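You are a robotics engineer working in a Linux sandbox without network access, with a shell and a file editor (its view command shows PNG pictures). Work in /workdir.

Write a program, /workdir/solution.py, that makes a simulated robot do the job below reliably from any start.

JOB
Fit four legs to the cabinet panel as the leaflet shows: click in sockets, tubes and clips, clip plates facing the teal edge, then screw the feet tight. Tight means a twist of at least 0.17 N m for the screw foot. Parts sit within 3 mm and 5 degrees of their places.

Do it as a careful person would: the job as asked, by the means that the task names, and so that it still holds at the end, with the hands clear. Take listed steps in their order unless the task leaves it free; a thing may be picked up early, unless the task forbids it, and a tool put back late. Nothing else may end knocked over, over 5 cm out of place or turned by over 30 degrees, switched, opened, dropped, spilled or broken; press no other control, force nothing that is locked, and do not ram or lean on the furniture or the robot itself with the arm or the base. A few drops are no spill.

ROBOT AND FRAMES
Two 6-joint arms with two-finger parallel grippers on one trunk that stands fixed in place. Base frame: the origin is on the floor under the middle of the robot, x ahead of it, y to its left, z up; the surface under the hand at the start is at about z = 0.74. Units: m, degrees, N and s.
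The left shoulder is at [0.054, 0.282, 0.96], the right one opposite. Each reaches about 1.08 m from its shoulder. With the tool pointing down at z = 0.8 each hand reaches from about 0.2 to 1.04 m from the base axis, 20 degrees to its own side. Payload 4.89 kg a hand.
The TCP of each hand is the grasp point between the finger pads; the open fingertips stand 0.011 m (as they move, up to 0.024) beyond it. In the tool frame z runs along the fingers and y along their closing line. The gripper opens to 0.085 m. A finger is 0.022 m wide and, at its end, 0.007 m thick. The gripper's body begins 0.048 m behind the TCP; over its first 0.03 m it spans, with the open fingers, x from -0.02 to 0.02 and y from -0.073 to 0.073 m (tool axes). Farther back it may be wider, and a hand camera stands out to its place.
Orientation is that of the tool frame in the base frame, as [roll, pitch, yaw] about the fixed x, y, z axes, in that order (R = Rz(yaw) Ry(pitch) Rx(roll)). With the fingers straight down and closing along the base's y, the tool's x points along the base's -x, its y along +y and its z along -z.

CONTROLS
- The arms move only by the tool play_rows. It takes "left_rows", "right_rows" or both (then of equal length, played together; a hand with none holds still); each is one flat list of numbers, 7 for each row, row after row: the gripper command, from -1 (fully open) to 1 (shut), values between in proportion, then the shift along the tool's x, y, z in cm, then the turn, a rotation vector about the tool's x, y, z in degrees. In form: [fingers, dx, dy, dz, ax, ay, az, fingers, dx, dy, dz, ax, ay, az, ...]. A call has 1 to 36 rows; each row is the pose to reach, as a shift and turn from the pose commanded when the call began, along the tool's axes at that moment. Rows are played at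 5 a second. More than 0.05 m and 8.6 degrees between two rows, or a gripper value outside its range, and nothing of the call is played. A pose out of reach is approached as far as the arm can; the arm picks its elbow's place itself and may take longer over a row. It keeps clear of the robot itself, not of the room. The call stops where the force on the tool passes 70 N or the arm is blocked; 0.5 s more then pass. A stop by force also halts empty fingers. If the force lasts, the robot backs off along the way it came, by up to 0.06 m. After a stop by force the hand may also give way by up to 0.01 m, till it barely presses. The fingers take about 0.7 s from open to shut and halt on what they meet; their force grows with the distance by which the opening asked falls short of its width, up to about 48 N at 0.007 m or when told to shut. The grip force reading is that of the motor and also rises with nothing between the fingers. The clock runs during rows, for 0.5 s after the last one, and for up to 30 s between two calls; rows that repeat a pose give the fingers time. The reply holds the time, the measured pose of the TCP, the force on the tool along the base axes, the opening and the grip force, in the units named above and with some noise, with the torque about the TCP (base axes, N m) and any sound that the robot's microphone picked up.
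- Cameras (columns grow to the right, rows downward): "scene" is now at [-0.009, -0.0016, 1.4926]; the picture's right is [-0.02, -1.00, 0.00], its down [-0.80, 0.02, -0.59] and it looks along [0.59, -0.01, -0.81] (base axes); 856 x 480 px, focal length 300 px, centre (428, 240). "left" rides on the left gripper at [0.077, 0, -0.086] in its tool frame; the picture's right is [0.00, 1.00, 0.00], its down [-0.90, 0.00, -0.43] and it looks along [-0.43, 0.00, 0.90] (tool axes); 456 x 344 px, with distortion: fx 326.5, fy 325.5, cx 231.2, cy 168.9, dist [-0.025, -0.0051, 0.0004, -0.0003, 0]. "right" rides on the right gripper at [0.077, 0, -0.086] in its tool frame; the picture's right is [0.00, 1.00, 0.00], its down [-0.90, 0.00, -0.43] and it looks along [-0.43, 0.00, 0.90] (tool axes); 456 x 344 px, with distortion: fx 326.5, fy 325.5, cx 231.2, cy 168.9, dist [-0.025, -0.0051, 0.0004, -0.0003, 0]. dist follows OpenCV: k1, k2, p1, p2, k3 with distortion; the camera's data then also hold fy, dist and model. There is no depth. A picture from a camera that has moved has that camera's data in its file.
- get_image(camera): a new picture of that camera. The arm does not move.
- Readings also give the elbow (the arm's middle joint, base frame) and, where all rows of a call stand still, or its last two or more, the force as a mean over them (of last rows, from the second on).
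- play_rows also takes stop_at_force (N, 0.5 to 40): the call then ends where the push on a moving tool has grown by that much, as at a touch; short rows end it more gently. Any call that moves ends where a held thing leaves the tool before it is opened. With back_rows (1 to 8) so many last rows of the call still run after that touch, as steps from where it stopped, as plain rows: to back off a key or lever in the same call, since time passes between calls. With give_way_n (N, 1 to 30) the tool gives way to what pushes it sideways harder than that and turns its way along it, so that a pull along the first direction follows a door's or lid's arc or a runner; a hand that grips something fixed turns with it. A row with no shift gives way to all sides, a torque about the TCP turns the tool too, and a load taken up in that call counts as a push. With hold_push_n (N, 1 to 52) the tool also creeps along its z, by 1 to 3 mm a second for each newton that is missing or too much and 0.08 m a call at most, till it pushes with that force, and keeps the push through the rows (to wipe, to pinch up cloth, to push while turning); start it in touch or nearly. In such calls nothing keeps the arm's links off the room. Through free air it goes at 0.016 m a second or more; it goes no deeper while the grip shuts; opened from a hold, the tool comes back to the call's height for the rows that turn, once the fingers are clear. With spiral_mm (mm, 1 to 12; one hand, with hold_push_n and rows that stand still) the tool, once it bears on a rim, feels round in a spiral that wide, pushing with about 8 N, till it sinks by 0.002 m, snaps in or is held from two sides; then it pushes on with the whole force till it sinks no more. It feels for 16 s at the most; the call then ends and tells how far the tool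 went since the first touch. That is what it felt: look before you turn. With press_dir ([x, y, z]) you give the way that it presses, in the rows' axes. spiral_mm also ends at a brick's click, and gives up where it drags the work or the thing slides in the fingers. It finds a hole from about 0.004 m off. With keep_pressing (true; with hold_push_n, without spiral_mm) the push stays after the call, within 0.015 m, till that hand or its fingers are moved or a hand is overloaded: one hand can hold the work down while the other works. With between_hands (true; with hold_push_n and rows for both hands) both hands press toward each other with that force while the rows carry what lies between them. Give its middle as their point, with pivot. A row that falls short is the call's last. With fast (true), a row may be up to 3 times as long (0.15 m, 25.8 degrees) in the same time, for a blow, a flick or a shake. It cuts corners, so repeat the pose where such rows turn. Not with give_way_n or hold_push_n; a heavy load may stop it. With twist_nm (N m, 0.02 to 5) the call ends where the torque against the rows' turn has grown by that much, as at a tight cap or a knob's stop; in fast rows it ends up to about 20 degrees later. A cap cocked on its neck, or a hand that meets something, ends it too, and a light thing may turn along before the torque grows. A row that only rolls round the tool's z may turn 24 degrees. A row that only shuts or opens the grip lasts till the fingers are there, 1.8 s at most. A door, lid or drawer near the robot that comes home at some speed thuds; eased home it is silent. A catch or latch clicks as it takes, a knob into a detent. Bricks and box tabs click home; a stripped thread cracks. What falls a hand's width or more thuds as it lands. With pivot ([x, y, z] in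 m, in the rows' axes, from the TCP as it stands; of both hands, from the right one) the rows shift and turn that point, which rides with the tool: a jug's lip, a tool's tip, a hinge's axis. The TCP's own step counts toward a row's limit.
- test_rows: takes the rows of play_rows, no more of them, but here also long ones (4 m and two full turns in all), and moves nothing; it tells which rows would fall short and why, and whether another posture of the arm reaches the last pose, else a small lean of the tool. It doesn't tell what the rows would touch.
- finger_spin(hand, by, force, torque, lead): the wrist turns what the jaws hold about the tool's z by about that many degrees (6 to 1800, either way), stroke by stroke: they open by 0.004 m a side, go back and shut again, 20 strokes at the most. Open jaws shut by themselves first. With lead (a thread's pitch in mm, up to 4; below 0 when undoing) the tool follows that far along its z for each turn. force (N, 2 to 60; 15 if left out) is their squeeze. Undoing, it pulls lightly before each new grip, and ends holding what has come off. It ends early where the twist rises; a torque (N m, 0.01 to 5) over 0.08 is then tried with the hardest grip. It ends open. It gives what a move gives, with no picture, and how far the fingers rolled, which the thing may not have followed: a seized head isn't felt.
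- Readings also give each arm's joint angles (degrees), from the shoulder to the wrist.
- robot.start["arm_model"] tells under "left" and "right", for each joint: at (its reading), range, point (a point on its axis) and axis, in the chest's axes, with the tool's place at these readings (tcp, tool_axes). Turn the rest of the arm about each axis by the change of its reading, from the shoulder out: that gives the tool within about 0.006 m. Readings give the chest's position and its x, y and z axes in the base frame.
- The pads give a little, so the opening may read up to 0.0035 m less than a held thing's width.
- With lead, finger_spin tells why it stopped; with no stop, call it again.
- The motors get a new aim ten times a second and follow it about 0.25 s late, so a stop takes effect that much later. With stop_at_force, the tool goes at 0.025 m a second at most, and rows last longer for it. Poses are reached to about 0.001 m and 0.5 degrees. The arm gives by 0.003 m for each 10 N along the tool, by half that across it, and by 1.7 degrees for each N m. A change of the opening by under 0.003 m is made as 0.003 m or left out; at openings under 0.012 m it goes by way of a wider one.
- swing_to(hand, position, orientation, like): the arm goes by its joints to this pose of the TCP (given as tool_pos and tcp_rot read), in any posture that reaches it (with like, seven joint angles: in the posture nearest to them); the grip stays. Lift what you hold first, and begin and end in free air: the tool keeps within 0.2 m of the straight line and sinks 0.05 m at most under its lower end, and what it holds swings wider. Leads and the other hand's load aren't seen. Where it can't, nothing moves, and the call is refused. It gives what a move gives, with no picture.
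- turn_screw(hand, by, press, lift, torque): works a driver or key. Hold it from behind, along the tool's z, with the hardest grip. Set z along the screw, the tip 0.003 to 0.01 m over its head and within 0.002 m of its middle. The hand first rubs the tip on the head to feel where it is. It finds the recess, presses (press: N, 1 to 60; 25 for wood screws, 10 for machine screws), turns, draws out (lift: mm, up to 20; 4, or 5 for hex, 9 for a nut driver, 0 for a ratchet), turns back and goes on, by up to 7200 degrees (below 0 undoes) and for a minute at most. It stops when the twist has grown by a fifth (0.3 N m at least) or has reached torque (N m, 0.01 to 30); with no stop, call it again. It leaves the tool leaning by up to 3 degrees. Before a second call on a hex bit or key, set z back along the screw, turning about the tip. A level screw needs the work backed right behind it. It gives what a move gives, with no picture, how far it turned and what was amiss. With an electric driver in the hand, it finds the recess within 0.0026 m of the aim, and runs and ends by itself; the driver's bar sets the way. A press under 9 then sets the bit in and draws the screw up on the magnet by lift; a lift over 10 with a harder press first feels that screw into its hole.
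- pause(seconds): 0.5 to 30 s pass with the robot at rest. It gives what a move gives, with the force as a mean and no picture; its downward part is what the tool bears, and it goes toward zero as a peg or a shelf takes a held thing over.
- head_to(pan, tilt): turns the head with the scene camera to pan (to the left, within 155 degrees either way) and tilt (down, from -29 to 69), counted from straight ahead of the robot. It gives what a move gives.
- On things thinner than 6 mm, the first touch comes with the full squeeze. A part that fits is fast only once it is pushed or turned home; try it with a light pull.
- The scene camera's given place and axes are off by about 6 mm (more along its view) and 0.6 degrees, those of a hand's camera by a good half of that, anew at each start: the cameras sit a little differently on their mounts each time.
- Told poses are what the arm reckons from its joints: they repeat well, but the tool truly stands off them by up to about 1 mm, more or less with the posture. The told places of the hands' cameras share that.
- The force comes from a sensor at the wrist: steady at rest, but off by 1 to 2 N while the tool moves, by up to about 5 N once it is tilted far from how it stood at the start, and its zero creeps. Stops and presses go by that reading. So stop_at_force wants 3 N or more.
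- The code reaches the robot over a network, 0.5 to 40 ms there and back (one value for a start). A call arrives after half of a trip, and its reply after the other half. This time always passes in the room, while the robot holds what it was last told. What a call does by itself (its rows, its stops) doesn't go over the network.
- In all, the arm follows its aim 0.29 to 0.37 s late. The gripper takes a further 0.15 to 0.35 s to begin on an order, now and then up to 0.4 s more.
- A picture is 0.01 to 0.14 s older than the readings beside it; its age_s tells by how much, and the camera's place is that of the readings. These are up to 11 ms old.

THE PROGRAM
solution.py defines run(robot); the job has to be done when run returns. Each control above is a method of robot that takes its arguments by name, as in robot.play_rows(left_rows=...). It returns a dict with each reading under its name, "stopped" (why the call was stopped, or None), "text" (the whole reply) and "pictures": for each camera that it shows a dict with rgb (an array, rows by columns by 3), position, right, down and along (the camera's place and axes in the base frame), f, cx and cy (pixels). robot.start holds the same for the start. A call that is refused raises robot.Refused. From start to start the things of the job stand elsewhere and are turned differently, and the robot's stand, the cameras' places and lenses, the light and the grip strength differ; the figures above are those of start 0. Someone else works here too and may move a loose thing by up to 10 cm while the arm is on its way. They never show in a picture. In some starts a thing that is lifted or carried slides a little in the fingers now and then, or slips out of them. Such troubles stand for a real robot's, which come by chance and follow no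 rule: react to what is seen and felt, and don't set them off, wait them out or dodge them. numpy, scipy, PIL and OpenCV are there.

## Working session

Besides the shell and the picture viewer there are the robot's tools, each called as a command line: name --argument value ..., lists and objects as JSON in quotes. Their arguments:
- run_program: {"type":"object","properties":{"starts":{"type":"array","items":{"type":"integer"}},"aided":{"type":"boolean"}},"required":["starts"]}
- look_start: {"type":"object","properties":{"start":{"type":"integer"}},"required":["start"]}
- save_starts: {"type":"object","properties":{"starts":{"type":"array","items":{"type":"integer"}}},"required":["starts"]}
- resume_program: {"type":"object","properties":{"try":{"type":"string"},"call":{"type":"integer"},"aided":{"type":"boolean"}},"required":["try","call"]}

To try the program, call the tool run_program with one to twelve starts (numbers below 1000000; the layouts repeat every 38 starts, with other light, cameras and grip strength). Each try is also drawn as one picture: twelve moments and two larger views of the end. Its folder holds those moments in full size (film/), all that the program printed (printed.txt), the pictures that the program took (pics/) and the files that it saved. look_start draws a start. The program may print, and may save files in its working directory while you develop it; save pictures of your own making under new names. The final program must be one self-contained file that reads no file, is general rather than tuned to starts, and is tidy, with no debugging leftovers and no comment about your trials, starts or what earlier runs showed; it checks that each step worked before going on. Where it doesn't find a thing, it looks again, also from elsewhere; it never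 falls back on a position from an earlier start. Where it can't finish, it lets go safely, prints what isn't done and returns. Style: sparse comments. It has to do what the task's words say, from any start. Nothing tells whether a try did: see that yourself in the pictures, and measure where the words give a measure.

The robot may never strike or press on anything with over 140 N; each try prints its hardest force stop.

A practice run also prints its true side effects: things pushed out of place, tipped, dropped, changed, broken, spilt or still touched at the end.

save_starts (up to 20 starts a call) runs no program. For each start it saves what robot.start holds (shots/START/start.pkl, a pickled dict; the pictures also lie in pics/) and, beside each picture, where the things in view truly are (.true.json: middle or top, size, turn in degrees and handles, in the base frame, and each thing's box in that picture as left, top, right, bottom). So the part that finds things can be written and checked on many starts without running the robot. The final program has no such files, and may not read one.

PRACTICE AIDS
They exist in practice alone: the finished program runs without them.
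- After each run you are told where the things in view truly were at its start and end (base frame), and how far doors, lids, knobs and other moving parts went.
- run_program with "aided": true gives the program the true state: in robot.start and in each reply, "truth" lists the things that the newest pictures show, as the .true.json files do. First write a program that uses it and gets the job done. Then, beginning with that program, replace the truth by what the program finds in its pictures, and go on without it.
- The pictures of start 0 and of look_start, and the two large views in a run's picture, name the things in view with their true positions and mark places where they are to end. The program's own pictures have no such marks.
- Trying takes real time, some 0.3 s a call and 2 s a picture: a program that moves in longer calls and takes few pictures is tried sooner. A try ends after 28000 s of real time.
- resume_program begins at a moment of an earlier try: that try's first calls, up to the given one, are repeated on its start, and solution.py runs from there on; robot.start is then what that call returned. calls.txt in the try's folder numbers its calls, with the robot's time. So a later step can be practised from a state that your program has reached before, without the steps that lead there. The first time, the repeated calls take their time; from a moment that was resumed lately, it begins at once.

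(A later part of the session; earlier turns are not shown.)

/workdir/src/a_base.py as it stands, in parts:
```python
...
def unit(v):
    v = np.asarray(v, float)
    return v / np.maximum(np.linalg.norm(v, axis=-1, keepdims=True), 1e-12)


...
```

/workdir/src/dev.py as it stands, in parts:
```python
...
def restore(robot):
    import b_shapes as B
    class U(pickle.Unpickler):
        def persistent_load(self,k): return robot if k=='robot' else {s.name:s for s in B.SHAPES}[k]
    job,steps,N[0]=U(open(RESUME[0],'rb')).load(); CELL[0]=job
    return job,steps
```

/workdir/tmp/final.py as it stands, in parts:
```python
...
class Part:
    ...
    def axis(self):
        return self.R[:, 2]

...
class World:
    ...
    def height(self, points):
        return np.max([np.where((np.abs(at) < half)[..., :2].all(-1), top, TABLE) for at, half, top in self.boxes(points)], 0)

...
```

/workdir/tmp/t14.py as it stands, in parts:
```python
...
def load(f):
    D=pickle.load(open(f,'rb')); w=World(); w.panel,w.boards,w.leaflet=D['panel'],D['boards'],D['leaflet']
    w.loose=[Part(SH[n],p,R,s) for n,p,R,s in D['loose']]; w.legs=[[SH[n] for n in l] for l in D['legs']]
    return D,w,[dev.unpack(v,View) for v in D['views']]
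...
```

```bash
cd /workdir && grep -h -B6 "met something" runs/028_start1[02]/log.txt | cut -c1-170; grep -h -A12 "STEP clip 1" runs/028_start16/log.txt | grep -v "stock\|\]      " | cut -c1-200;  awk '/STEP clip 1/,/STEP foot 0/' runs/028_start16/log.txt | grep "held\|touch\|push\|rim\|press\|shown\|legs" | cut -c1-200
```

```text
[340 539]    gap 0.05 [ 0.2 -0.1 -0.2]
[345 546]    held right 1 clip [368. 263. 876.] tilt 0 score 0.64 | clip err [0.3 1.2 0.3] tilt 1  shift [-0.8 -0.  -0.6] turn [-0.2  0.   0.1] true shift [ 0.3  0.3 -0.3
[345 546] aim right 0 [-0.477  0.112]
[348 554]    call stopped in row 18 (right hand): the force on the tool changed by as much as was asked; the commanded pose now  []
[348 554]    touch [  0.068   0.438 -40.133] [ 0.  -0.7  0.1] True
[349 557]    push 20 [0.428 1.075 1.73 ] [-0.6 -1.9 19.9] False
[351 562] RAISE the right hand met something over the leg
--
[353 570]    gap 0.05 [ 0.5 -0.1  1. ]
[358 577]    held right 1 clip [574. 136. 878.] tilt 0 score 0.64 | clip err [1.3 0.5 0.8] tilt 0  shift [-0.9 -0.  -0.7] turn [ 0.2 -0.1  0.1] true shift [ 0.4 -0.3  0.1
[358 577] aim right 0 [ 1.986 -1.022]
[361 585]    call stopped in row 18 (right hand): the force on the tool changed by as much as was asked; the commanded pose now  []
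[361 585]    touch [ -0.302   0.209 -39.589] [0.4 0.2 1.1] True
[362 588]    push 20 [0.652 0.595 2.122] [-1.4 -0.7 20.9] False
[364 592] RAISE the right hand met something over the leg
[367 584] STEP clip 1
[377 606] pick left clip [509. 393. 761.] tilt 0 score 0.14 | clip err [ 0.7  0.3 -0.5] tilt 0 cost 2.789 lean 0.0 w 0.053 tilt 0.001
[378 606]    fresh clip [509. 393. 761.] tilt 0 score 0.17 | clip err [ 0.7  0.7 -0. ] tilt 0 there 0.153
[381 613]    gap 0.039 [ 0.7 -0.1  3.4]
[386 620]    held left 1 clip [ 447. -105.  876.] tilt 2 score 0.80 | clip err [ 2.6 -0.1 -1.5] tilt 1 SLID shift [-1.5 -0.   1.1] turn [ 0.2 -1.6 -4.5] true shift [ 1.  -0.4 -0.2]
[386 620] aim left 1 [1.729 0.394]
[389 629]    call stopped in row 19 (left hand): the force on the tool changed by as much as was asked; the commanded pose now l []
[389 629]    touch [  0.548  -0.387 -41.938] [ 1.2 -0.4  0.7] True
[390 632]    push 20 [ 1.001 -1.161 -0.436] [-1.4  2.1 20. ] False
[392 636] RAISE the left hand met something over the leg
[386 620]    held left 1 clip [ 447. -105.  876.] tilt 2 score 0.80 | clip err [ 2.6 -0.1 -1.5] tilt 1 SLID shift [-1.5 -0.   1.1] turn [ 0.2 -1.6 -4.5] true shift [ 1.  -0.4 -0.2]
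[389 629]    touch [  0.548  -0.387 -41.938] [ 1.2 -0.4  0.7] True
[390 632]    push 20 [ 1.001 -1.161 -0.436] [-1.4  2.1 20. ] False
[399 650] legs [0, 1, 2, 3] [0.067 0.309 0.061 0.293] [-0.092 -0.047  0.   ] -0.087
[402 653] legs [0, 1, 2, 3] [0.252 0.351 0.201 0.113] [ 0.078 -0.004  0.   ] 0.021
[402 653]    shown clip 1 0.814 bare 0.0 [0.258 0.064] yaw 1.43
[407 665]    rim [-0.301 -0.331  0.619] [-0.8  0.5  0.9] 0.0336
[408 668]    press 30 [-0.501  0.169 -0.781] [-6.8 -3.1 32.1] True
[414 675] legs [0, 1, 2, 3] [0.163 0.223 0.097 0.335] [-0.151 -0.309  0.   ] 0.052
[417 678] legs [0, 1, 2, 3] [0.079 0.113 0.16  0.143] [-0.003  0.175  0.   ] -0.005
[417 678]    shown clip 1 0.826 bare 0.0 [0.108 0.029] yaw 2.593
```

```bash
cd /workdir && sed -n 348,353p runs/028_start10/calls.txt; cat > solution.py <<'E'
def run(robot):
    r=robot.start
    k=('right_tool_pos','right_opening','right_ft_force')
    print([r[x] for x in k])
    r=robot.play_rows(right_rows=[1-2*0.064/0.085,0,0,0,0,0,0]); print([r[x] for x in k])
    r=robot.pause(seconds=0.5); print([r[x] for x in k])
    r=robot.play_rows(right_rows=[x for i in range(1,8) for x in (1-2*0.064/0.085,0,0,-0.5*i,0,0,0)],stop_at_force=12); print([r[x] for x in k],r['stopped'])
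    r=robot.pause(seconds=0.5); print([r[x] for x in k])
E
```

```text
348 554.2 s play_rows
349 557.3 s play_rows
350 559.4 s play_rows
351 561.7 s play_rows
352 562.9 s play_rows
353 565.8 s play_rows
```

resume_program --try "028_start10" --call 349

```text
start 10: the program ran to its end; ended at 563 s after 4 calls; force stops 0; side effects: none; picture: runs/029_start10/film.png
truly, at the start (base frame, m): cabinet bottom panel middle [0.431, 0.113, 0.749], turned -93.0 degrees; leg socket middle [0.504, 0.332, 0.771], turned 121.0 degrees; leg tube middle [0.407, 0.548, 0.77], turned 170.0 degrees; screw foot middle [0.582, 0.573, 0.757], turned 2.0 degrees; plinth clip middle [0.489, 0.495, 0.761], turned -90.0 degrees; leg socket middle [0.401, -0.17, 0.773], turned -87.0 degrees; leg tube middle [0.346, -0.098, 0.77], turned -163.0 degrees; screw foot middle [0.583, -0.095, 0.773], turned 168.0 degrees; plinth clip middle [0.492, -0.29, 0.761], turned -87.0 degrees; leg socket middle [0.405, 0.47, 0.773], turned -90.0 degrees; leg tube middle [0.509, 0.429, 0.77], turned 33.0 degrees; screw foot middle [0.575, 0.47, 0.775], turned -90.0 degrees; leg socket middle [0.41, -0.374, 0.766], turned 50.0 degrees; leg tube middle [0.488, -0.201, 0.79], turned -87.0 degrees; screw foot middle [0.612, -0.414, 0.761], turned 38.0 degrees; parts board middle [0.475, 0.42, 0.758], turned -90.0 degrees
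truly, at the end (base frame, m): cabinet bottom panel middle [0.432, 0.113, 0.749], turned -93.0 degrees; leg socket middle [0.358, 0.012, 0.765], turned 118.0 degrees; leg tube middle [0.503, 0.005, 0.801], turned 139.0 degrees; screw foot middle [0.582, 0.573, 0.757], turned 2.0 degrees; plinth clip middle [0.489, 0.495, 0.761], turned -90.0 degrees; leg socket middle [0.503, 0.005, 0.765], turned -102.0 degrees; leg tube middle [0.358, 0.012, 0.801], turned 155.0 degrees; screw foot middle [0.583, -0.095, 0.773], turned 168.0 degrees; plinth clip middle [0.362, 0.222, 0.807], turned -93.0 degrees; leg socket middle [0.367, 0.222, 0.765], turned -104.0 degrees; leg tube middle [0.512, 0.215, 0.801], turned 16.0 degrees; screw foot middle [0.575, 0.47, 0.775], turned -90.0 degrees; leg socket middle [0.512, 0.215, 0.765], turned 77.0 degrees; leg tube middle [0.367, 0.222, 0.801], turned -85.0 degrees; parts board middle [0.475, 0.42, 0.758], turned -90.0 degrees; leaflet middle [0.791, 0.141, 0.873], turned -75.0 degrees
[[0.3618, 0.2222, 0.8222], 0.0504, [-0.6, -1.9, 19.9]]
[[0.3615, 0.2222, 0.8216], 0.0645, [0.1, -0.3, -0.8]]
[[0.3616, 0.2222, 0.8217], 0.0645, [0.1, -0.2, -0.6]]
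[[0.3614, 0.221, 0.8474], 0.0645, [0.4, -0.1, -1.1]] None
[[0.3614, 0.2211, 0.8474], 0.0645, [0.2, -0.1, -1.0]]
```

```bash
cd /workdir && cat > solution.py <<'E'
def run(robot):
    def go(tag,rows,**k):
        r=robot.play_rows(right_rows=rows,**k); print(tag,r['right_tool_pos'],r['right_ft_force'],r['stopped'],[l[:150] for l in r['text'].splitlines() if not l.startswith(('left','right_','chest','head','clock','right joints'))])
    g=1-2*0.064/0.085; h=1-2*0.033/0.085
    go('open',[g,0,0,0,0,0,0])
    go('up1',[g,0,0,-0.1,0,0,0]*2)
    go('up10',[g,0,0,-1,0,0,0]*2)
    go('shut',[1,0,0,0,0,0,0])
    go('push',[1,0,0,0,0,0,0]*12,hold_push_n=15)
    go('still',[1,0,0,0,0,0,0]*2)
    go('up1',[1,0,0,-0.1,0,0,0]*2)
    go('push',[1,0,0,0,0,0,0]*12,hold_push_n=15)
    go('open2',[g,0,0,0,0,0,0]*2)
    go('up10',[g,0,0,-1,0,0,0]*2)
E
```

```text
(no output)
```

resume_program --try "028_start10" --call 349

```text
start 10: the program ran to its end; ended at 575 s after 10 calls; force stops 0; side effects: none; picture: runs/030_start10/film.png
truly, at the start (base frame, m): cabinet bottom panel middle [0.431, 0.113, 0.749], turned -93.0 degrees; leg socket middle [0.504, 0.332, 0.771], turned 121.0 degrees; leg tube middle [0.407, 0.548, 0.77], turned 170.0 degrees; screw foot middle [0.582, 0.573, 0.757], turned 2.0 degrees; plinth clip middle [0.489, 0.495, 0.761], turned -90.0 degrees; leg socket middle [0.401, -0.17, 0.773], turned -87.0 degrees; leg tube middle [0.346, -0.098, 0.77], turned -163.0 degrees; screw foot middle [0.583, -0.095, 0.773], turned 168.0 degrees; plinth clip middle [0.492, -0.29, 0.761], turned -87.0 degrees; leg socket middle [0.405, 0.47, 0.773], turned -90.0 degrees; leg tube middle [0.509, 0.429, 0.77], turned 33.0 degrees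; screw foot middle [0.575, 0.47, 0.775], turned -90.0 degrees; leg socket middle [0.41, -0.374, 0.766], turned 50.0 degrees; leg tube middle [0.488, -0.201, 0.79], turned -87.0 degrees; screw foot middle [0.612, -0.414, 0.761], turned 38.0 degrees; parts board middle [0.475, 0.42, 0.758], turned -90.0 degrees
truly, at the end (base frame, m): cabinet bottom panel middle [0.432, 0.114, 0.749], turned -93.0 degrees; leg socket middle [0.358, 0.012, 0.765], turned 118.0 degrees; leg tube middle [0.503, 0.005, 0.801], turned 139.0 degrees; screw foot middle [0.582, 0.573, 0.757], turned 2.0 degrees; plinth clip middle [0.489, 0.495, 0.761], turned -90.0 degrees; leg socket middle [0.503, 0.005, 0.765], turned -102.0 degrees; leg tube middle [0.358, 0.012, 0.801], turned 155.0 degrees; screw foot middle [0.583, -0.095, 0.773], turned 168.0 degrees; plinth clip middle [0.362, 0.222, 0.807], turned -93.0 degrees; leg socket middle [0.368, 0.222, 0.765], turned -104.0 degrees; screw foot middle [0.575, 0.47, 0.775], turned -90.0 degrees; leg socket middle [0.512, 0.215, 0.765], turned 77.0 degrees; leg tube middle [0.368, 0.222, 0.801], turned -85.0 degrees; parts board middle [0.475, 0.42, 0.758], turned -90.0 degrees; leaflet middle [0.791, 0.141, 0.873], turned -75.0 degrees
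open [0.3615, 0.2222, 0.8216] [0.1, -0.3, -0.8] None []
up1 [0.3617, 0.2212, 0.813] [0.1, -0.4, -0.6] None []
up10 [0.3616, 0.2211, 0.8233] [-0.1, 0.0, -0.8] None []
shut [0.3616, 0.2211, 0.8235] [0.3, -0.1, -0.3] None []
push [0.3618, 0.2214, 0.8234] [-2.6, -4.3, 14.5] None []
still [0.3618, 0.2214, 0.8234] [-2.6, -4.4, 14.7] None []
up1 [0.3618, 0.2214, 0.8233] [-2.3, -4.2, 14.7] None []
push [0.3619, 0.2214, 0.8233] [-2.2, -4.1, 15.0] None []
open2 [0.3618, 0.2213, 0.8235] [0.4, -0.3, -0.4] None []
up10 [0.3618, 0.2215, 0.8254] [-0.2, -0.5, -0.3] None []
```

```bash
cd /workdir && cat > solution.py <<'E'
def run(robot):
    def go(tag,rows,**k):
        r=robot.play_rows(right_rows=rows,**k); print(tag,r['right_tool_pos'][2],r['right_ft_force'][2],r['clock'],r['stopped'],end=' | ')
    g=1-2*0.064/0.085; h=1-2*0.033/0.085
    go('ease',[1,0,0,0,0,0,0]*6,hold_push_n=1)
    go('open',[g,0,0,0,0,0,0])
    go('up20',[g,0,0,-1,0,0,0,g,0,0,-2,0,0,0,g,0,0,-2,0,0,0])
    go('down20',[g,0,0,1,0,0,0,g,0,0,2,0,0,0,g,0,0,2,0,0,0])
    go('shut',[1,0,0,0,0,0,0])
    go('push',[1,0,0,0,0,0,0]*12,hold_push_n=38)
    go('ease',[1,0,0,0,0,0,0]*6,hold_push_n=1)
    go('open',[g,0,0,0,0,0,0])
    go('up20',[g,0,0,-1,0,0,0,g,0,0,-2,0,0,0,g,0,0,-2,0,0,0])
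    go('down20',[g,0,0,1,0,0,0,g,0,0,2,0,0,0,g,0,0,2,0,0,0])
    go('shut',[1,0,0,0,0,0,0])
    go('push',[1,0,0,0,0,0,0]*12,hold_push_n=38)
    go('ease12',[1,0,0,0,0,0,0]*12,hold_push_n=1)
    go('open',[g,0,0,0,0,0,0])
    go('up20',[g,0,0,-1,0,0,0,g,0,0,-2,0,0,0,g,0,0,-2,0,0,0])
E
```

```text
(no output)
```

resume_program --try "028_start10" --call 349

```text
start 10: the program ran to its end; ended at 585 s after 15 calls; force stops 0; side effects: none; picture: runs/031_start10/film.png
truly, at the start (base frame, m): cabinet bottom panel middle [0.431, 0.113, 0.749], turned -93.0 degrees; leg socket middle [0.504, 0.332, 0.771], turned 121.0 degrees; leg tube middle [0.407, 0.548, 0.77], turned 170.0 degrees; screw foot middle [0.582, 0.573, 0.757], turned 2.0 degrees; plinth clip middle [0.489, 0.495, 0.761], turned -90.0 degrees; leg socket middle [0.401, -0.17, 0.773], turned -87.0 degrees; leg tube middle [0.346, -0.098, 0.77], turned -163.0 degrees; screw foot middle [0.583, -0.095, 0.773], turned 168.0 degrees; plinth clip middle [0.492, -0.29, 0.761], turned -87.0 degrees; leg socket middle [0.405, 0.47, 0.773], turned -90.0 degrees; leg tube middle [0.509, 0.429, 0.77], turned 33.0 degrees; screw foot middle [0.575, 0.47, 0.775], turned -90.0 degrees; leg socket middle [0.41, -0.374, 0.766], turned 50.0 degrees; leg tube middle [0.488, -0.201, 0.79], turned -87.0 degrees; screw foot middle [0.612, -0.414, 0.761], turned 38.0 degrees; parts board middle [0.475, 0.42, 0.758], turned -90.0 degrees
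truly, at the end (base frame, m): cabinet bottom panel middle [0.432, 0.113, 0.749], turned -93.0 degrees; leg socket middle [0.358, 0.011, 0.765], turned 118.0 degrees; leg tube middle [0.503, 0.005, 0.801], turned 139.0 degrees; screw foot middle [0.582, 0.573, 0.757], turned 2.0 degrees; plinth clip middle [0.489, 0.495, 0.761], turned -90.0 degrees; leg socket middle [0.503, 0.005, 0.765], turned -102.0 degrees; leg tube middle [0.358, 0.011, 0.801], turned 156.0 degrees; screw foot middle [0.583, -0.095, 0.773], turned 168.0 degrees; plinth clip middle [0.361, 0.221, 0.806], turned -93.0 degrees; leg socket middle [0.367, 0.221, 0.765], turned -104.0 degrees; screw foot middle [0.575, 0.47, 0.775], turned -90.0 degrees; leg socket middle [0.512, 0.214, 0.765], turned 77.0 degrees; leg tube middle [0.367, 0.221, 0.801], turned -85.0 degrees; parts board middle [0.475, 0.42, 0.758], turned -90.0 degrees; leaflet middle [0.791, 0.141, 0.873], turned -75.0 degrees
ease 0.8227 1.4 559.1 None | open 0.8222 -0.4 560.8 None | up20 0.8421 -0.9 562.0 None | down20 0.8222 -0.4 563.3 None | shut 0.8225 -0.2 565.4 None | push 0.8153 33.2 568.4 None | ease 0.815 0.9 570.3 None | open 0.8142 -0.5 571.5 None | up20 0.8338 0.0 572.8 None | down20 0.8141 -0.3 574.0 None | shut 0.8143 -0.1 576.1 None | push 0.8079 35.0 579.1 None | ease12 0.8078 1.9 582.2 None | open 0.8068 -0.6 583.4 None | up20 0.8268 -0.8 584.7 None |
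```

```bash
cd /workdir && cat > tmp/t21.py <<'E'
from t14 import *
for d in sorted(glob.glob('runs/02[248]_start*')):
    fs=sorted(glob.glob(d+'/stock_*.pkl'))
    first=sorted(glob.glob(d+'/step_*.pkl'))[0]
    dev.RESUME[0]=first; dev.F[0]=open('/dev/null','w')
    job,_=dev.restore(object()); w=job.world
    T=[pickle.load(open(f,'rb'))['truth'] for f in fs[:14]]
    s=''
    for t in w.loose:
        if t.shape is TUBE and abs(t.axis[2])<0.3 and t.p[2]>0.764:
            c=t.p-0.0055*t.axis; dd=unit(np.cross(t.axis,UP))
            free=min([k for k in range(0,60) for sg in (1,-1) if w.height((c+sg*k*0.001*dd)[None])[0]<TABLE+0.001] or [99])
            tr=[min((x['centre'] for x in tt if 'tube' in x['name']),key=lambda p:np.linalg.norm(p-t.p),default=[9,9,9]) for tt in T]
            tr=[np.array(p) for p in tr if np.linalg.norm(p-t.p)<0.04]
            s+=' roll-off %d moved %.0f;'%(free,max(np.linalg.norm(p-tr[0]) for p in tr)*1e3)
    print(d[5:],s)
E
python tmp/t21.py
```

```text
022_start0  roll-off 29 moved 11; roll-off 99 moved 3; roll-off 99 moved 4;
022_start13  roll-off 99 moved 3; roll-off 23 moved 4;
022_start20  roll-off 99 moved 3;
022_start6  roll-off 50 moved 27; roll-off 99 moved 4;
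024_start1  roll-off 1 moved 5; roll-off 99 moved 0;
024_start2  roll-off 99 moved 0; roll-off 7 moved 31;
024_start3  roll-off 99 moved 4; roll-off 99 moved 3; roll-off 5 moved 4;
024_start4  roll-off 99 moved 3; roll-off 8 moved 21; roll-off 99 moved 4;
024_start5  roll-off 99 moved 4; roll-off 12 moved 0; roll-off 99 moved 3;
024_start7  roll-off 99 moved 0; roll-off 18 moved 0;
024_start8  roll-off 38 moved 14; roll-off 7 moved 5;
024_start9  roll-off 99 moved 4; roll-off 1 moved 21; roll-off 99 moved 4; roll-off 8 moved 4;
028_start10  roll-off 99 moved 5; roll-off 1 moved 10; roll-off 7 moved 3;
028_start11  roll-off 99 moved 0; roll-off 99 moved 0;
028_start12  roll-off 99 moved 0; roll-off 99 moved 0;
028_start14  roll-off 99 moved 3; roll-off 99 moved 4;
028_start15  roll-off 0 moved 21; roll-off 13 moved 3;
028_start16  roll-off 99 moved 3; roll-off 99 moved 3;
028_start5  roll-off 99 moved 4; roll-off 12 moved 0; roll-off 99 moved 3;
028_start7  roll-off 99 moved 4; roll-off 20 moved 3;
```

```bash
cd /workdir && for s in 7 10 11 12 14 15 16; do awk '/STEP clip 0/,/STEP foot 0/' runs/028_start$s/log.txt | grep "gap\|held\|aim\|touch\|nudge\|SPIRAL" | sed 's/^\[[0-9 ]*\] *//; s/clip \[[^]]*\] tilt//; s/  */ /g' | cut -c1-150 | awk '/^gap/{printf "\n'$s' %s ",$2;next} /^touch|^nudge|^SPIRAL/{sub(/\] \[.*/,"]");printf "%s ",$0;next} /^aim/{next} {sub(/.*score/,"");printf "%s ",$0}'; done
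```

```text
7 0.05  0.64 | clip err [1.7 0.2 0.2] tilt 0 shift [-1.1 0. -1. ] turn [ 0.2 -0.1 -0.3] true shift [ 0.5 -0.2 -0.8] touch [-0.857 -0.368 -0.122] nudge [-0.757 -0.268 -0.222] call stopped in row 8 (right hand): it sank and bears again, or is held from two sides; the commanded pose is now t [] SPIRAL [ 1.143 0.232 -40.822] 
7 0.05  0.74 | clip err [-0.1 0.2 -0. ] tilt 0 shift [-0.1 0. 0.4] turn [-0. 0.1 0. ] true shift [-0.2 -0.2 0.3] touch [ -0.066 -0.065 -40.348] 
10 0.05  0.64 | clip err [0.3 1.2 0.3] tilt 1 shift [-0.8 -0. -0.6] turn [-0.2 0. 0.1] true shift [ 0.3 0.3 -0.3] touch [ 0.068 0.438 -40.133] 
10 0.039  0.81 | clip err [ 0. 0.3 -0.2] tilt 1 shift [ 0.1 0. -0. ] turn [ 0.2 -0. 0.2] true shift [ 0.1 -0.2 -0.2] touch [ 0.066 -0.01 -40.779] 
11 0.039  0.73 | clip err [-0.8 0. -0.4] tilt 1 shift [-0.2 -0. -0. ] turn [ 0.3 -0. 0. ] true shift [ 0.6 -0. -0.4] touch [ -0.429 0.199 -41.16 ] 
11 0.039  0.80 | clip err [0.4 0.5 0.4] tilt 0 shift [ 0.1 -0. 0. ] turn [-0.2 -0.1 -0.3] true shift [ 0.6 -0.6 0.4] touch [ -0.381 -0.346 -40.496] 
12 0.05  0.64 | clip err [1.3 0.5 0.8] tilt 0 shift [-0.9 -0. -0.7] turn [ 0.2 -0.1 0.1] true shift [ 0.4 -0.3 0.1] touch [ -0.302 0.209 -39.589] 
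12 0.039  0.79 | clip err [-0.1 -0.7 -0.9] tilt 0 shift [-0.3 0. 0.3] turn [ 0.2 -0.2 0.6] true shift [ 0.3 0.3 -0.5] touch [ 0.187 -0.331 -41.561] 
14 0.05  0.70 | clip err [-0.1 0.2 -0.3] tilt 1 shift [-0.5 0. -0.4] turn [ 0.3 -0.2 0. ] true shift [-0.3 -0.1 -0.6] touch [ 0.232 0.229 -40.655] 
14 0.039  0.80 | clip err [ 0.6 -0.6 -1. ] tilt 0 shift [ 0. -0. 0.] turn [-0.1 0.1 -0.2] true shift [ 0.6 0.6 -1. ] touch [ 0.34 0.104 -41.156] 
15 0.05  0.74 | clip err [-0.1 -3. -3. ] tilt 1 SLID shift [-2.7 -0. 3.3] turn [ 0. -2.8 0.1] true shift [ 0.3 -0.1 0.3] touch [ 0.15 0.155 -1.942] nudge [ 0.25 0.055 -2.042] call stopped in row 8 (left hand): it sank and bears again, or is held from two sides; the commanded pose is now th [] SPIRAL [ -0.65 -2.845 -43.042] 
15 0.051  0.74 | clip err [ 0.4 -2.4 -2.8] tilt 1 SLID shift [-2.1 0. 2.7] turn [ 0.1 -2.4 0.1] true shift [ 0.3 -0.6 -0.1] touch [-0.84 -0.686 -8.018] nudge [ -0.74 -0.486 -17.618] 
16 0.038  0.78 | clip err [ 0.4 -0.2 -0.3] tilt 0 shift [-0.4 -0. -0.1] turn [ 0. 0.3 -0. ] true shift [ 0. 0.3 -0.3] touch [ 0.605 -0.12 -40.652] 
16 0.039  0.80 | clip err [ 2.6 -0.1 -1.5] tilt 1 SLID shift [-1.5 -0. 1.1] turn [ 0.2 -1.6 -4.5] true shift [ 1. -0.4 -0.2] touch [ 0.548 -0.387 -41.938] 
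```

```bash
cd /workdir && python - <<'E'
import glob,pickle,cv2,numpy as np
ims=[]
for s in (7,10,15,16):
    for f in sorted(glob.glob(f'runs/028_start{s}/held_*.pkl')):
        D=pickle.load(open(f,'rb'))
        if D['old'][0][0]=='clip' and (D['gap']>0.045 or s==16): ims.append(cv2.imread(f[:-3]+'jpg')[330:688,250:690]); print(f)
cv2.imwrite('tmp/m.png',np.vstack([np.hstack(ims[:3]),np.hstack(ims[3:5]+ims[6:7])]))
E
```

```text
runs/028_start7/held_0440.pkl
runs/028_start7/held_0473.pkl
runs/028_start10/held_0345.pkl
runs/028_start15/held_0335.pkl
runs/028_start15/held_0369.pkl
runs/028_start16/held_0346.pkl
runs/028_start16/held_0386.pkl
```

View /workdir/tmp/m.png

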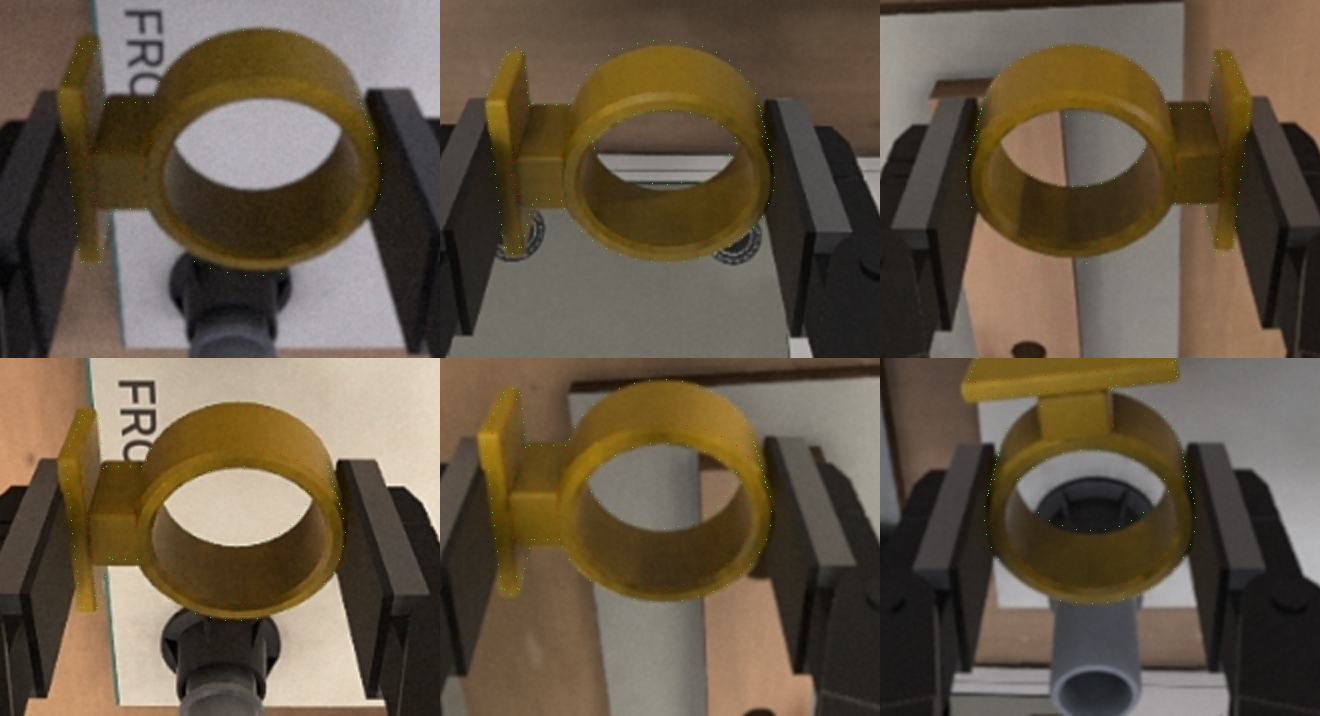

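```bash
cd /workdir && wc -l src/*.py && cat src/f_arm.py
```

```text
   115 src/a_base.py
   143 src/a_old.py
   182 src/b_shapes.py
   240 src/c_vision.py
   262 src/d_parts.py
    83 src/dev.py
    78 src/e_world.py
   230 src/f_arm.py
   231 src/g_cell.py
   202 src/h_grips.py
   368 src/i_job.py
  2134 total
from e_world import *  # DEV

SPINE = np.array([(k, t) for k, n in enumerate((8, 3, 2, 4)) for t in np.linspace(0, 1, n + 1)[1:]])
GIRTH = np.array([0.055] * 13 + [0.05, 0.045, 0.042, 0.04])


class Arm:
    """Moves one arm. Poses are (position, rotation); the load is a Part in the tool's frame."""

    def __init__(self, cell, name):
        self.cell, self.world, self.name, self.side = cell, cell.world, name, 1 if name == "left" else -1
        start = cell.robot.start
        self.model = Kinematics(start["arm_model"][name], np.array(start["chest position"]))
        self.aim, self.width, self.load, self.gap, self.other = self.pose, OPEN, None, 0.0, None
        position, axes = camera_pose(start["pictures"][name])
        self.mount = self.aim[1].T @ (position - self.aim[0]), self.aim[1].T @ axes
        self.fix, self.neutral = np.zeros(6), 0.0

    def reading(self, name):
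        return np.array(self.cell.state[f"{self.name}_{name}"], float)

    @property
    def pose(self):
        return self.reading("tool_pos"), Rotation.from_euler("xyz", self.reading("tcp_rot"), degrees=True).as_matrix()

    @property
    def joints(self):
        q = self.model.inverse(*self.aim)[0][0]
        return q + 360 * np.round((np.delete(self.reading("joint angles"), 2) - q) / 360)

    @property
    def held(self):
        return self.load.carried(*self.pose)

    def body(self, q, width, load=None):
        """Points of the hand, its load and the links at these joint angles, and their radii."""
        p, R, joints = self.model.forward(q)
        local = hand_points(width) if load is None else np.vstack([hand_points(width), load.placed(load.shape.hull[::2])])
        spine = np.concatenate([joints, (p - 0.125 * R[:, :, 2])[:, None]], 1)
        k, t = SPINE[:, 0].astype(int), SPINE[:, 1:]
        points = np.concatenate([p[:, None] + local @ R.transpose(0, 2, 1), spine[:, k] * (1 - t) + spine[:, k + 1] * t], 1)
        return points, np.r_[np.zeros(len(local)), GIRTH]

    def distance(self, points, q, width):
        (p,), (R,), _ = self.model.forward(q)
        links = self.body(q, width)[0][0, -len(GIRTH):]
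        d = np.min([np.linalg.norm(points - link, axis=-1) - radius for link, radius in zip(links, GIRTH)], 0)
        near = np.linalg.norm(points - p, axis=-1) < 0.22
        local = (points[near] - p) @ R
        d[near] = np.minimum(d[near], hand_distance(local, width))
        if self.load:
            d[near] = np.minimum(d[near], self.load.distance(local))
        return d

    def clearance(self, q, width, load=None, other=None, floor=TABLE):
        """The least gap to the room at each of these joint angles; also to the other arm, given its angles."""
        points, radii = self.body(q, width, load)
        d = np.minimum(self.world.distance(points), points[..., 2] - floor)
        if other is not None:
            d = np.minimum(d, self.other.distance(points, other, float(self.other.reading("opening"))))
        return (d - radii).min(1)

    def rows(self, poses):
        p0, R0 = self.aim
        return [float(x) for p, R in poses for x in (1 - 2 * self.width / OPEN, *(R0.T @ (p - p0) * 100), *turn_of(R0.T @ R))]

    def call(self, rows, aim, **options):
        """Plays rows that end at the pose aim; tells whether they were stopped."""
        options = {name: value for name, value in options.items() if value is not None}
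        reply = self.cell.call("play_rows", **{f"{self.name}_rows": rows}, **options)
        if self.load and "left the tool" in (reply["stopped"] or ""):
            self.cell.call("pause", seconds=1)
        p, R = self.pose
        off = np.r_[p - aim[0], turn_of(R @ aim[1].T)]
        lost = reply["stopped"] or np.linalg.norm(off[:3]) > 0.0012 or np.linalg.norm(off[3:]) > 0.6
        self.aim = (p, R) if lost else (aim[0] + 0.4 * off[:3], turn(0.4 * off[3:]) @ aim[1])
        if self.load and self.reading("opening") < min(0.012, self.gap - 0.008):
            self.cell.astray, shape, self.load = p, self.load.shape, None
            raise Trouble(f"the {shape.name} slipped out of the {self.name} hand")
        return bool(reply["stopped"])

    def follow(self, poses, **options):
        while poses:
            n = next((k for k, (_, R) in enumerate(poses) if k and np.linalg.norm(turn_of(self.aim[1].T @ R)) > 170), 36)
            part, poses = poses[:min(n, 36)], poses[min(n, 36):]
            if self.call(self.rows(part), part[-1], **options):
                return True
        return False

    def line(self, p, R=None, step=0.03, **options):
        """Goes straight to a pose; tells whether it was stopped or fell short."""
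        p0, R0 = self.aim
        angle = np.zeros(3) if R is None else turn_of(R @ R0.T)
        n = int(max(np.linalg.norm(p - p0) / step, np.linalg.norm(angle) / 7)) + 1
        poses = [(p0 + (p - p0) * t, turn(angle * t) @ R0) for t in np.r_[1:n + 1, n] / n]
        return self.follow(poses, **options) or np.linalg.norm(self.pose[0] - p) > 0.005

    def shift(self, by, **options):
        return self.line(self.aim[0] + by, **options)

    def grip(self, width):
        self.width = min(width, OPEN)
        self.follow([self.aim])

    def clasp(self, width):
        """Shuts the fingers on a thing of about this width, meeting it slowly; returns the opening."""
        rows = []
        for self.width in (width + 0.0055, width + 0.0022, width - 0.0011, width - 0.0044, 0):
            rows += self.rows([self.aim])
        self.call(rows, self.aim)
        return float(self.reading("opening"))

    def back_off(self, distance):
        self.shift(-distance * self.aim[1][:, 2], step=0.02)

    def release(self):
        self.load = None
        self.grip(self.gap + 0.014)

    def roll(self, angle, pitch=0.0, step=22, **options):
        p, R = self.aim
        angles = [*np.linspace(0, angle, int(abs(angle) / step) + 2)[1:], angle]
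        rows = [float(x) for a in angles for x in (1 - 2 * self.width / OPEN, 0, 0, 100 * pitch * a / 360, 0, 0, a)]
        return self.call(rows, (p + pitch * angle / 360 * R[:, 2], R @ yawed(angle)), **options)

    def push(self, force, rows=8, **options):
        down = [float(x) for x in -self.aim[1][2]]
        self.follow([self.aim] * rows, hold_push_n=force, press_dir=down, **options)
        self.aim = self.pose

    def path(self, waypoints):
        """Joint angles through the waypoints, one row apart."""
        q = np.vstack([np.linspace(a, b, 40) for a, b in zip(waypoints, waypoints[1:])])
        p, R, _ = self.model.forward(q)
        turns = np.linalg.norm(turn_of(R[1:] @ R[:-1].transpose(0, 2, 1)), axis=1)
        time = np.r_[0, np.cumsum(np.maximum(np.linalg.norm(np.diff(p, axis=0), axis=1) / 0.043, turns / 7.6) + 1e-9)]
        at = np.linspace(0, time[-1], int(time[-1]) + 2)
        return np.stack([np.interp(at, time, column) for column in q.T], 1)

    def reachable(self, q):
        q = q[np.unique(np.linspace(0, len(q) - 1, 36).astype(int))]
        q[:, 5] = q[:, 5].clip(self.joints[5] - 140, self.joints[5] + 140)
        rows = np.reshape(self.rows(zip(*self.model.forward(q)[:2])), (-1, 7))
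        for before, row in zip(rows[:, 4:], rows[1:, 4:]):
            row[:] = min(row, row - 360 * unit(row), key=lambda way: np.linalg.norm(way - before))
        return "fall short" not in self.cell.robot.test_rows(**{f"{self.name}_rows": rows.ravel().tolist()})["text"]

    def route(self, p, R, then=()):
        """A clear way to a pose, from which the arm can go on through the joint angles then; or None."""
        start, other = self.joints, self.other.joints
        (goal,), (margin,) = self.model.inverse(p, R)
        width = max(self.width, float(self.reading("opening")))
        if margin < 1 or self.clearance(goal, width, self.load, other)[0] < 0.002:
            return None
        ends = self.clearance([start, goal], width, self.load, other, TABLE + 0.07)
        ways = [[]]
        for level in TABLE + np.array([0.19, 0.27, 0.42]):
            via, margin = self.model.inverse([[*at[:2], max(at[2], level)] for at in (self.aim[0], p)], [self.aim[1], R])
            home = self.model.inverse([0.42, 0.1 * self.side, level], DOWN)[0][0]
            home[5] = (start[5] + goal[5]) / 2
            up, over = ([q] if m > 1 else [] for q, m in zip(via, margin))
            ways += [up + over, up + [home] + over]
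        narrow = []
        for way in ways:
            q = self.path([start, *way, goal])
            at = self.model.forward(q)[0]
            gone, left = (np.linalg.norm(at - at[k], axis=1) for k in (0, -1))
            gaps = self.clearance(q, width, self.load, other, TABLE + 0.07)
            roomy, passable = ((gaps >= np.minimum(np.minimum(ends[0] + slope * gone, ends[1] + 0.2 * left) - 0.002, 0.025)).all()
                               for slope in (0.2, 0.05))
            if roomy and self.reachable(np.vstack([q[1:], *then])):
                return q[1:]
            narrow += [q[1:]] if passable and not roomy else []
        return next((q for q in narrow[::-1] if self.reachable(np.vstack([q, *then]))), None)

    def go(self, p, R, then=()):
        """Goes to a pose if there is a way; tells whether there was."""
        q = self.route(p, R, then)
        if q is None:
            return False
        poses = list(zip(*self.model.forward(q)[:2]))
        if self.follow(poses + poses[-1:]) or np.linalg.norm(self.pose[0] - p) > 0.01:
            raise Trouble(f"the {self.name} arm was stopped on its way")
        return True

    def park(self):
        for x, y, z in ((0.36, 0.74, 0.38), (0.45, 0.6, 0.42), (0.4, 0.5, 0.5)):
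            q = self.model.inverse([x, y * self.side, TABLE + z], DOWN)[0][0]
            q[5] = self.joints[5].clip(-120, 120)
            (p,), (R,), _ = self.model.forward(q)
            if np.linalg.norm(p - self.aim[0]) < 0.02 or self.go(p, R):
                return
        raise Trouble(f"the {self.name} arm finds no way aside")

    def look(self):
        picture = self.cell.robot.get_image(camera=self.name)["pictures"][self.name]
        p, R = self.pose
        view = View(picture, self.neutral, (p + R @ self.mount[0], R @ self.mount[1]))
        view.correct(self.fix)
        view.tool = p, R  # DEV
        view.cover([p + lump @ R.T for lump in hand_lumps(float(self.reading("opening")))])
        p, R = self.other.pose
        view.cover([p + corners(*box) * [1, s, 1] @ R.T for box in hand_boxes(float(self.other.reading("opening")))[:2] for s in (1, -1)
                    if np.linalg.norm(p - view.position) < 0.4])
        return view

    def look_at(self, target, distance, ray=None, yaws=(), apart=(), high=0.08):
        """A view of the target along about that ray, with the tool at about one of these yaws, unlike the views apart."""
        leans = [np.eye(3)] + [turn(lean * heading(a)) for lean in (11, 22, 33) for a in range(0, 360, 30)]
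        R = np.array([yawed(a) @ lean @ DOWN for a in range(0, 360, 15) for lean in leans])
        rays = R @ unit(self.mount[1] @ [0, -high, 1])
        p = target - distance * rays - R @ self.mount[0]
        q, margin = self.model.inverse(p, R)
        cost = np.abs(q - self.joints).max(1) / 60 + np.maximum(15 - margin, 0) / 5
        cost += np.degrees(np.arccos(np.minimum(rays @ unit(-UP if ray is None else ray), 1))) / (40 if ray is None else 3)
        if yaws:
            cost += 10 * np.min([1 + R[:, :, 0] @ heading(yaw) for yaw in yaws], 0)
        for view in apart:
            cost += np.maximum(38 - np.degrees(np.arccos(np.minimum(rays @ unit(target - view.position), 1))), 0) / 4
        sight = target - rays[:, None] * np.linspace(0.06, distance, 8)[:, None]
        cost += 200 * np.maximum(0.02 - self.world.distance(sight).min(1), 0)
        order = [k for k in np.argsort(cost) if margin[k] > 3 and rays[k, 2] < -0.8][:150]
        if order:
            room = self.clearance(q[order], self.width, self.load, other=self.other.joints)
            for k in np.array(order)[room > 0.025][:12]:
                if self.go(p[k], R[k]):
                    view = self.look()
                    view.cover([self.held.placed(self.load.shape.hull)] if self.load else [], 4)
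                    return view
        return None
```

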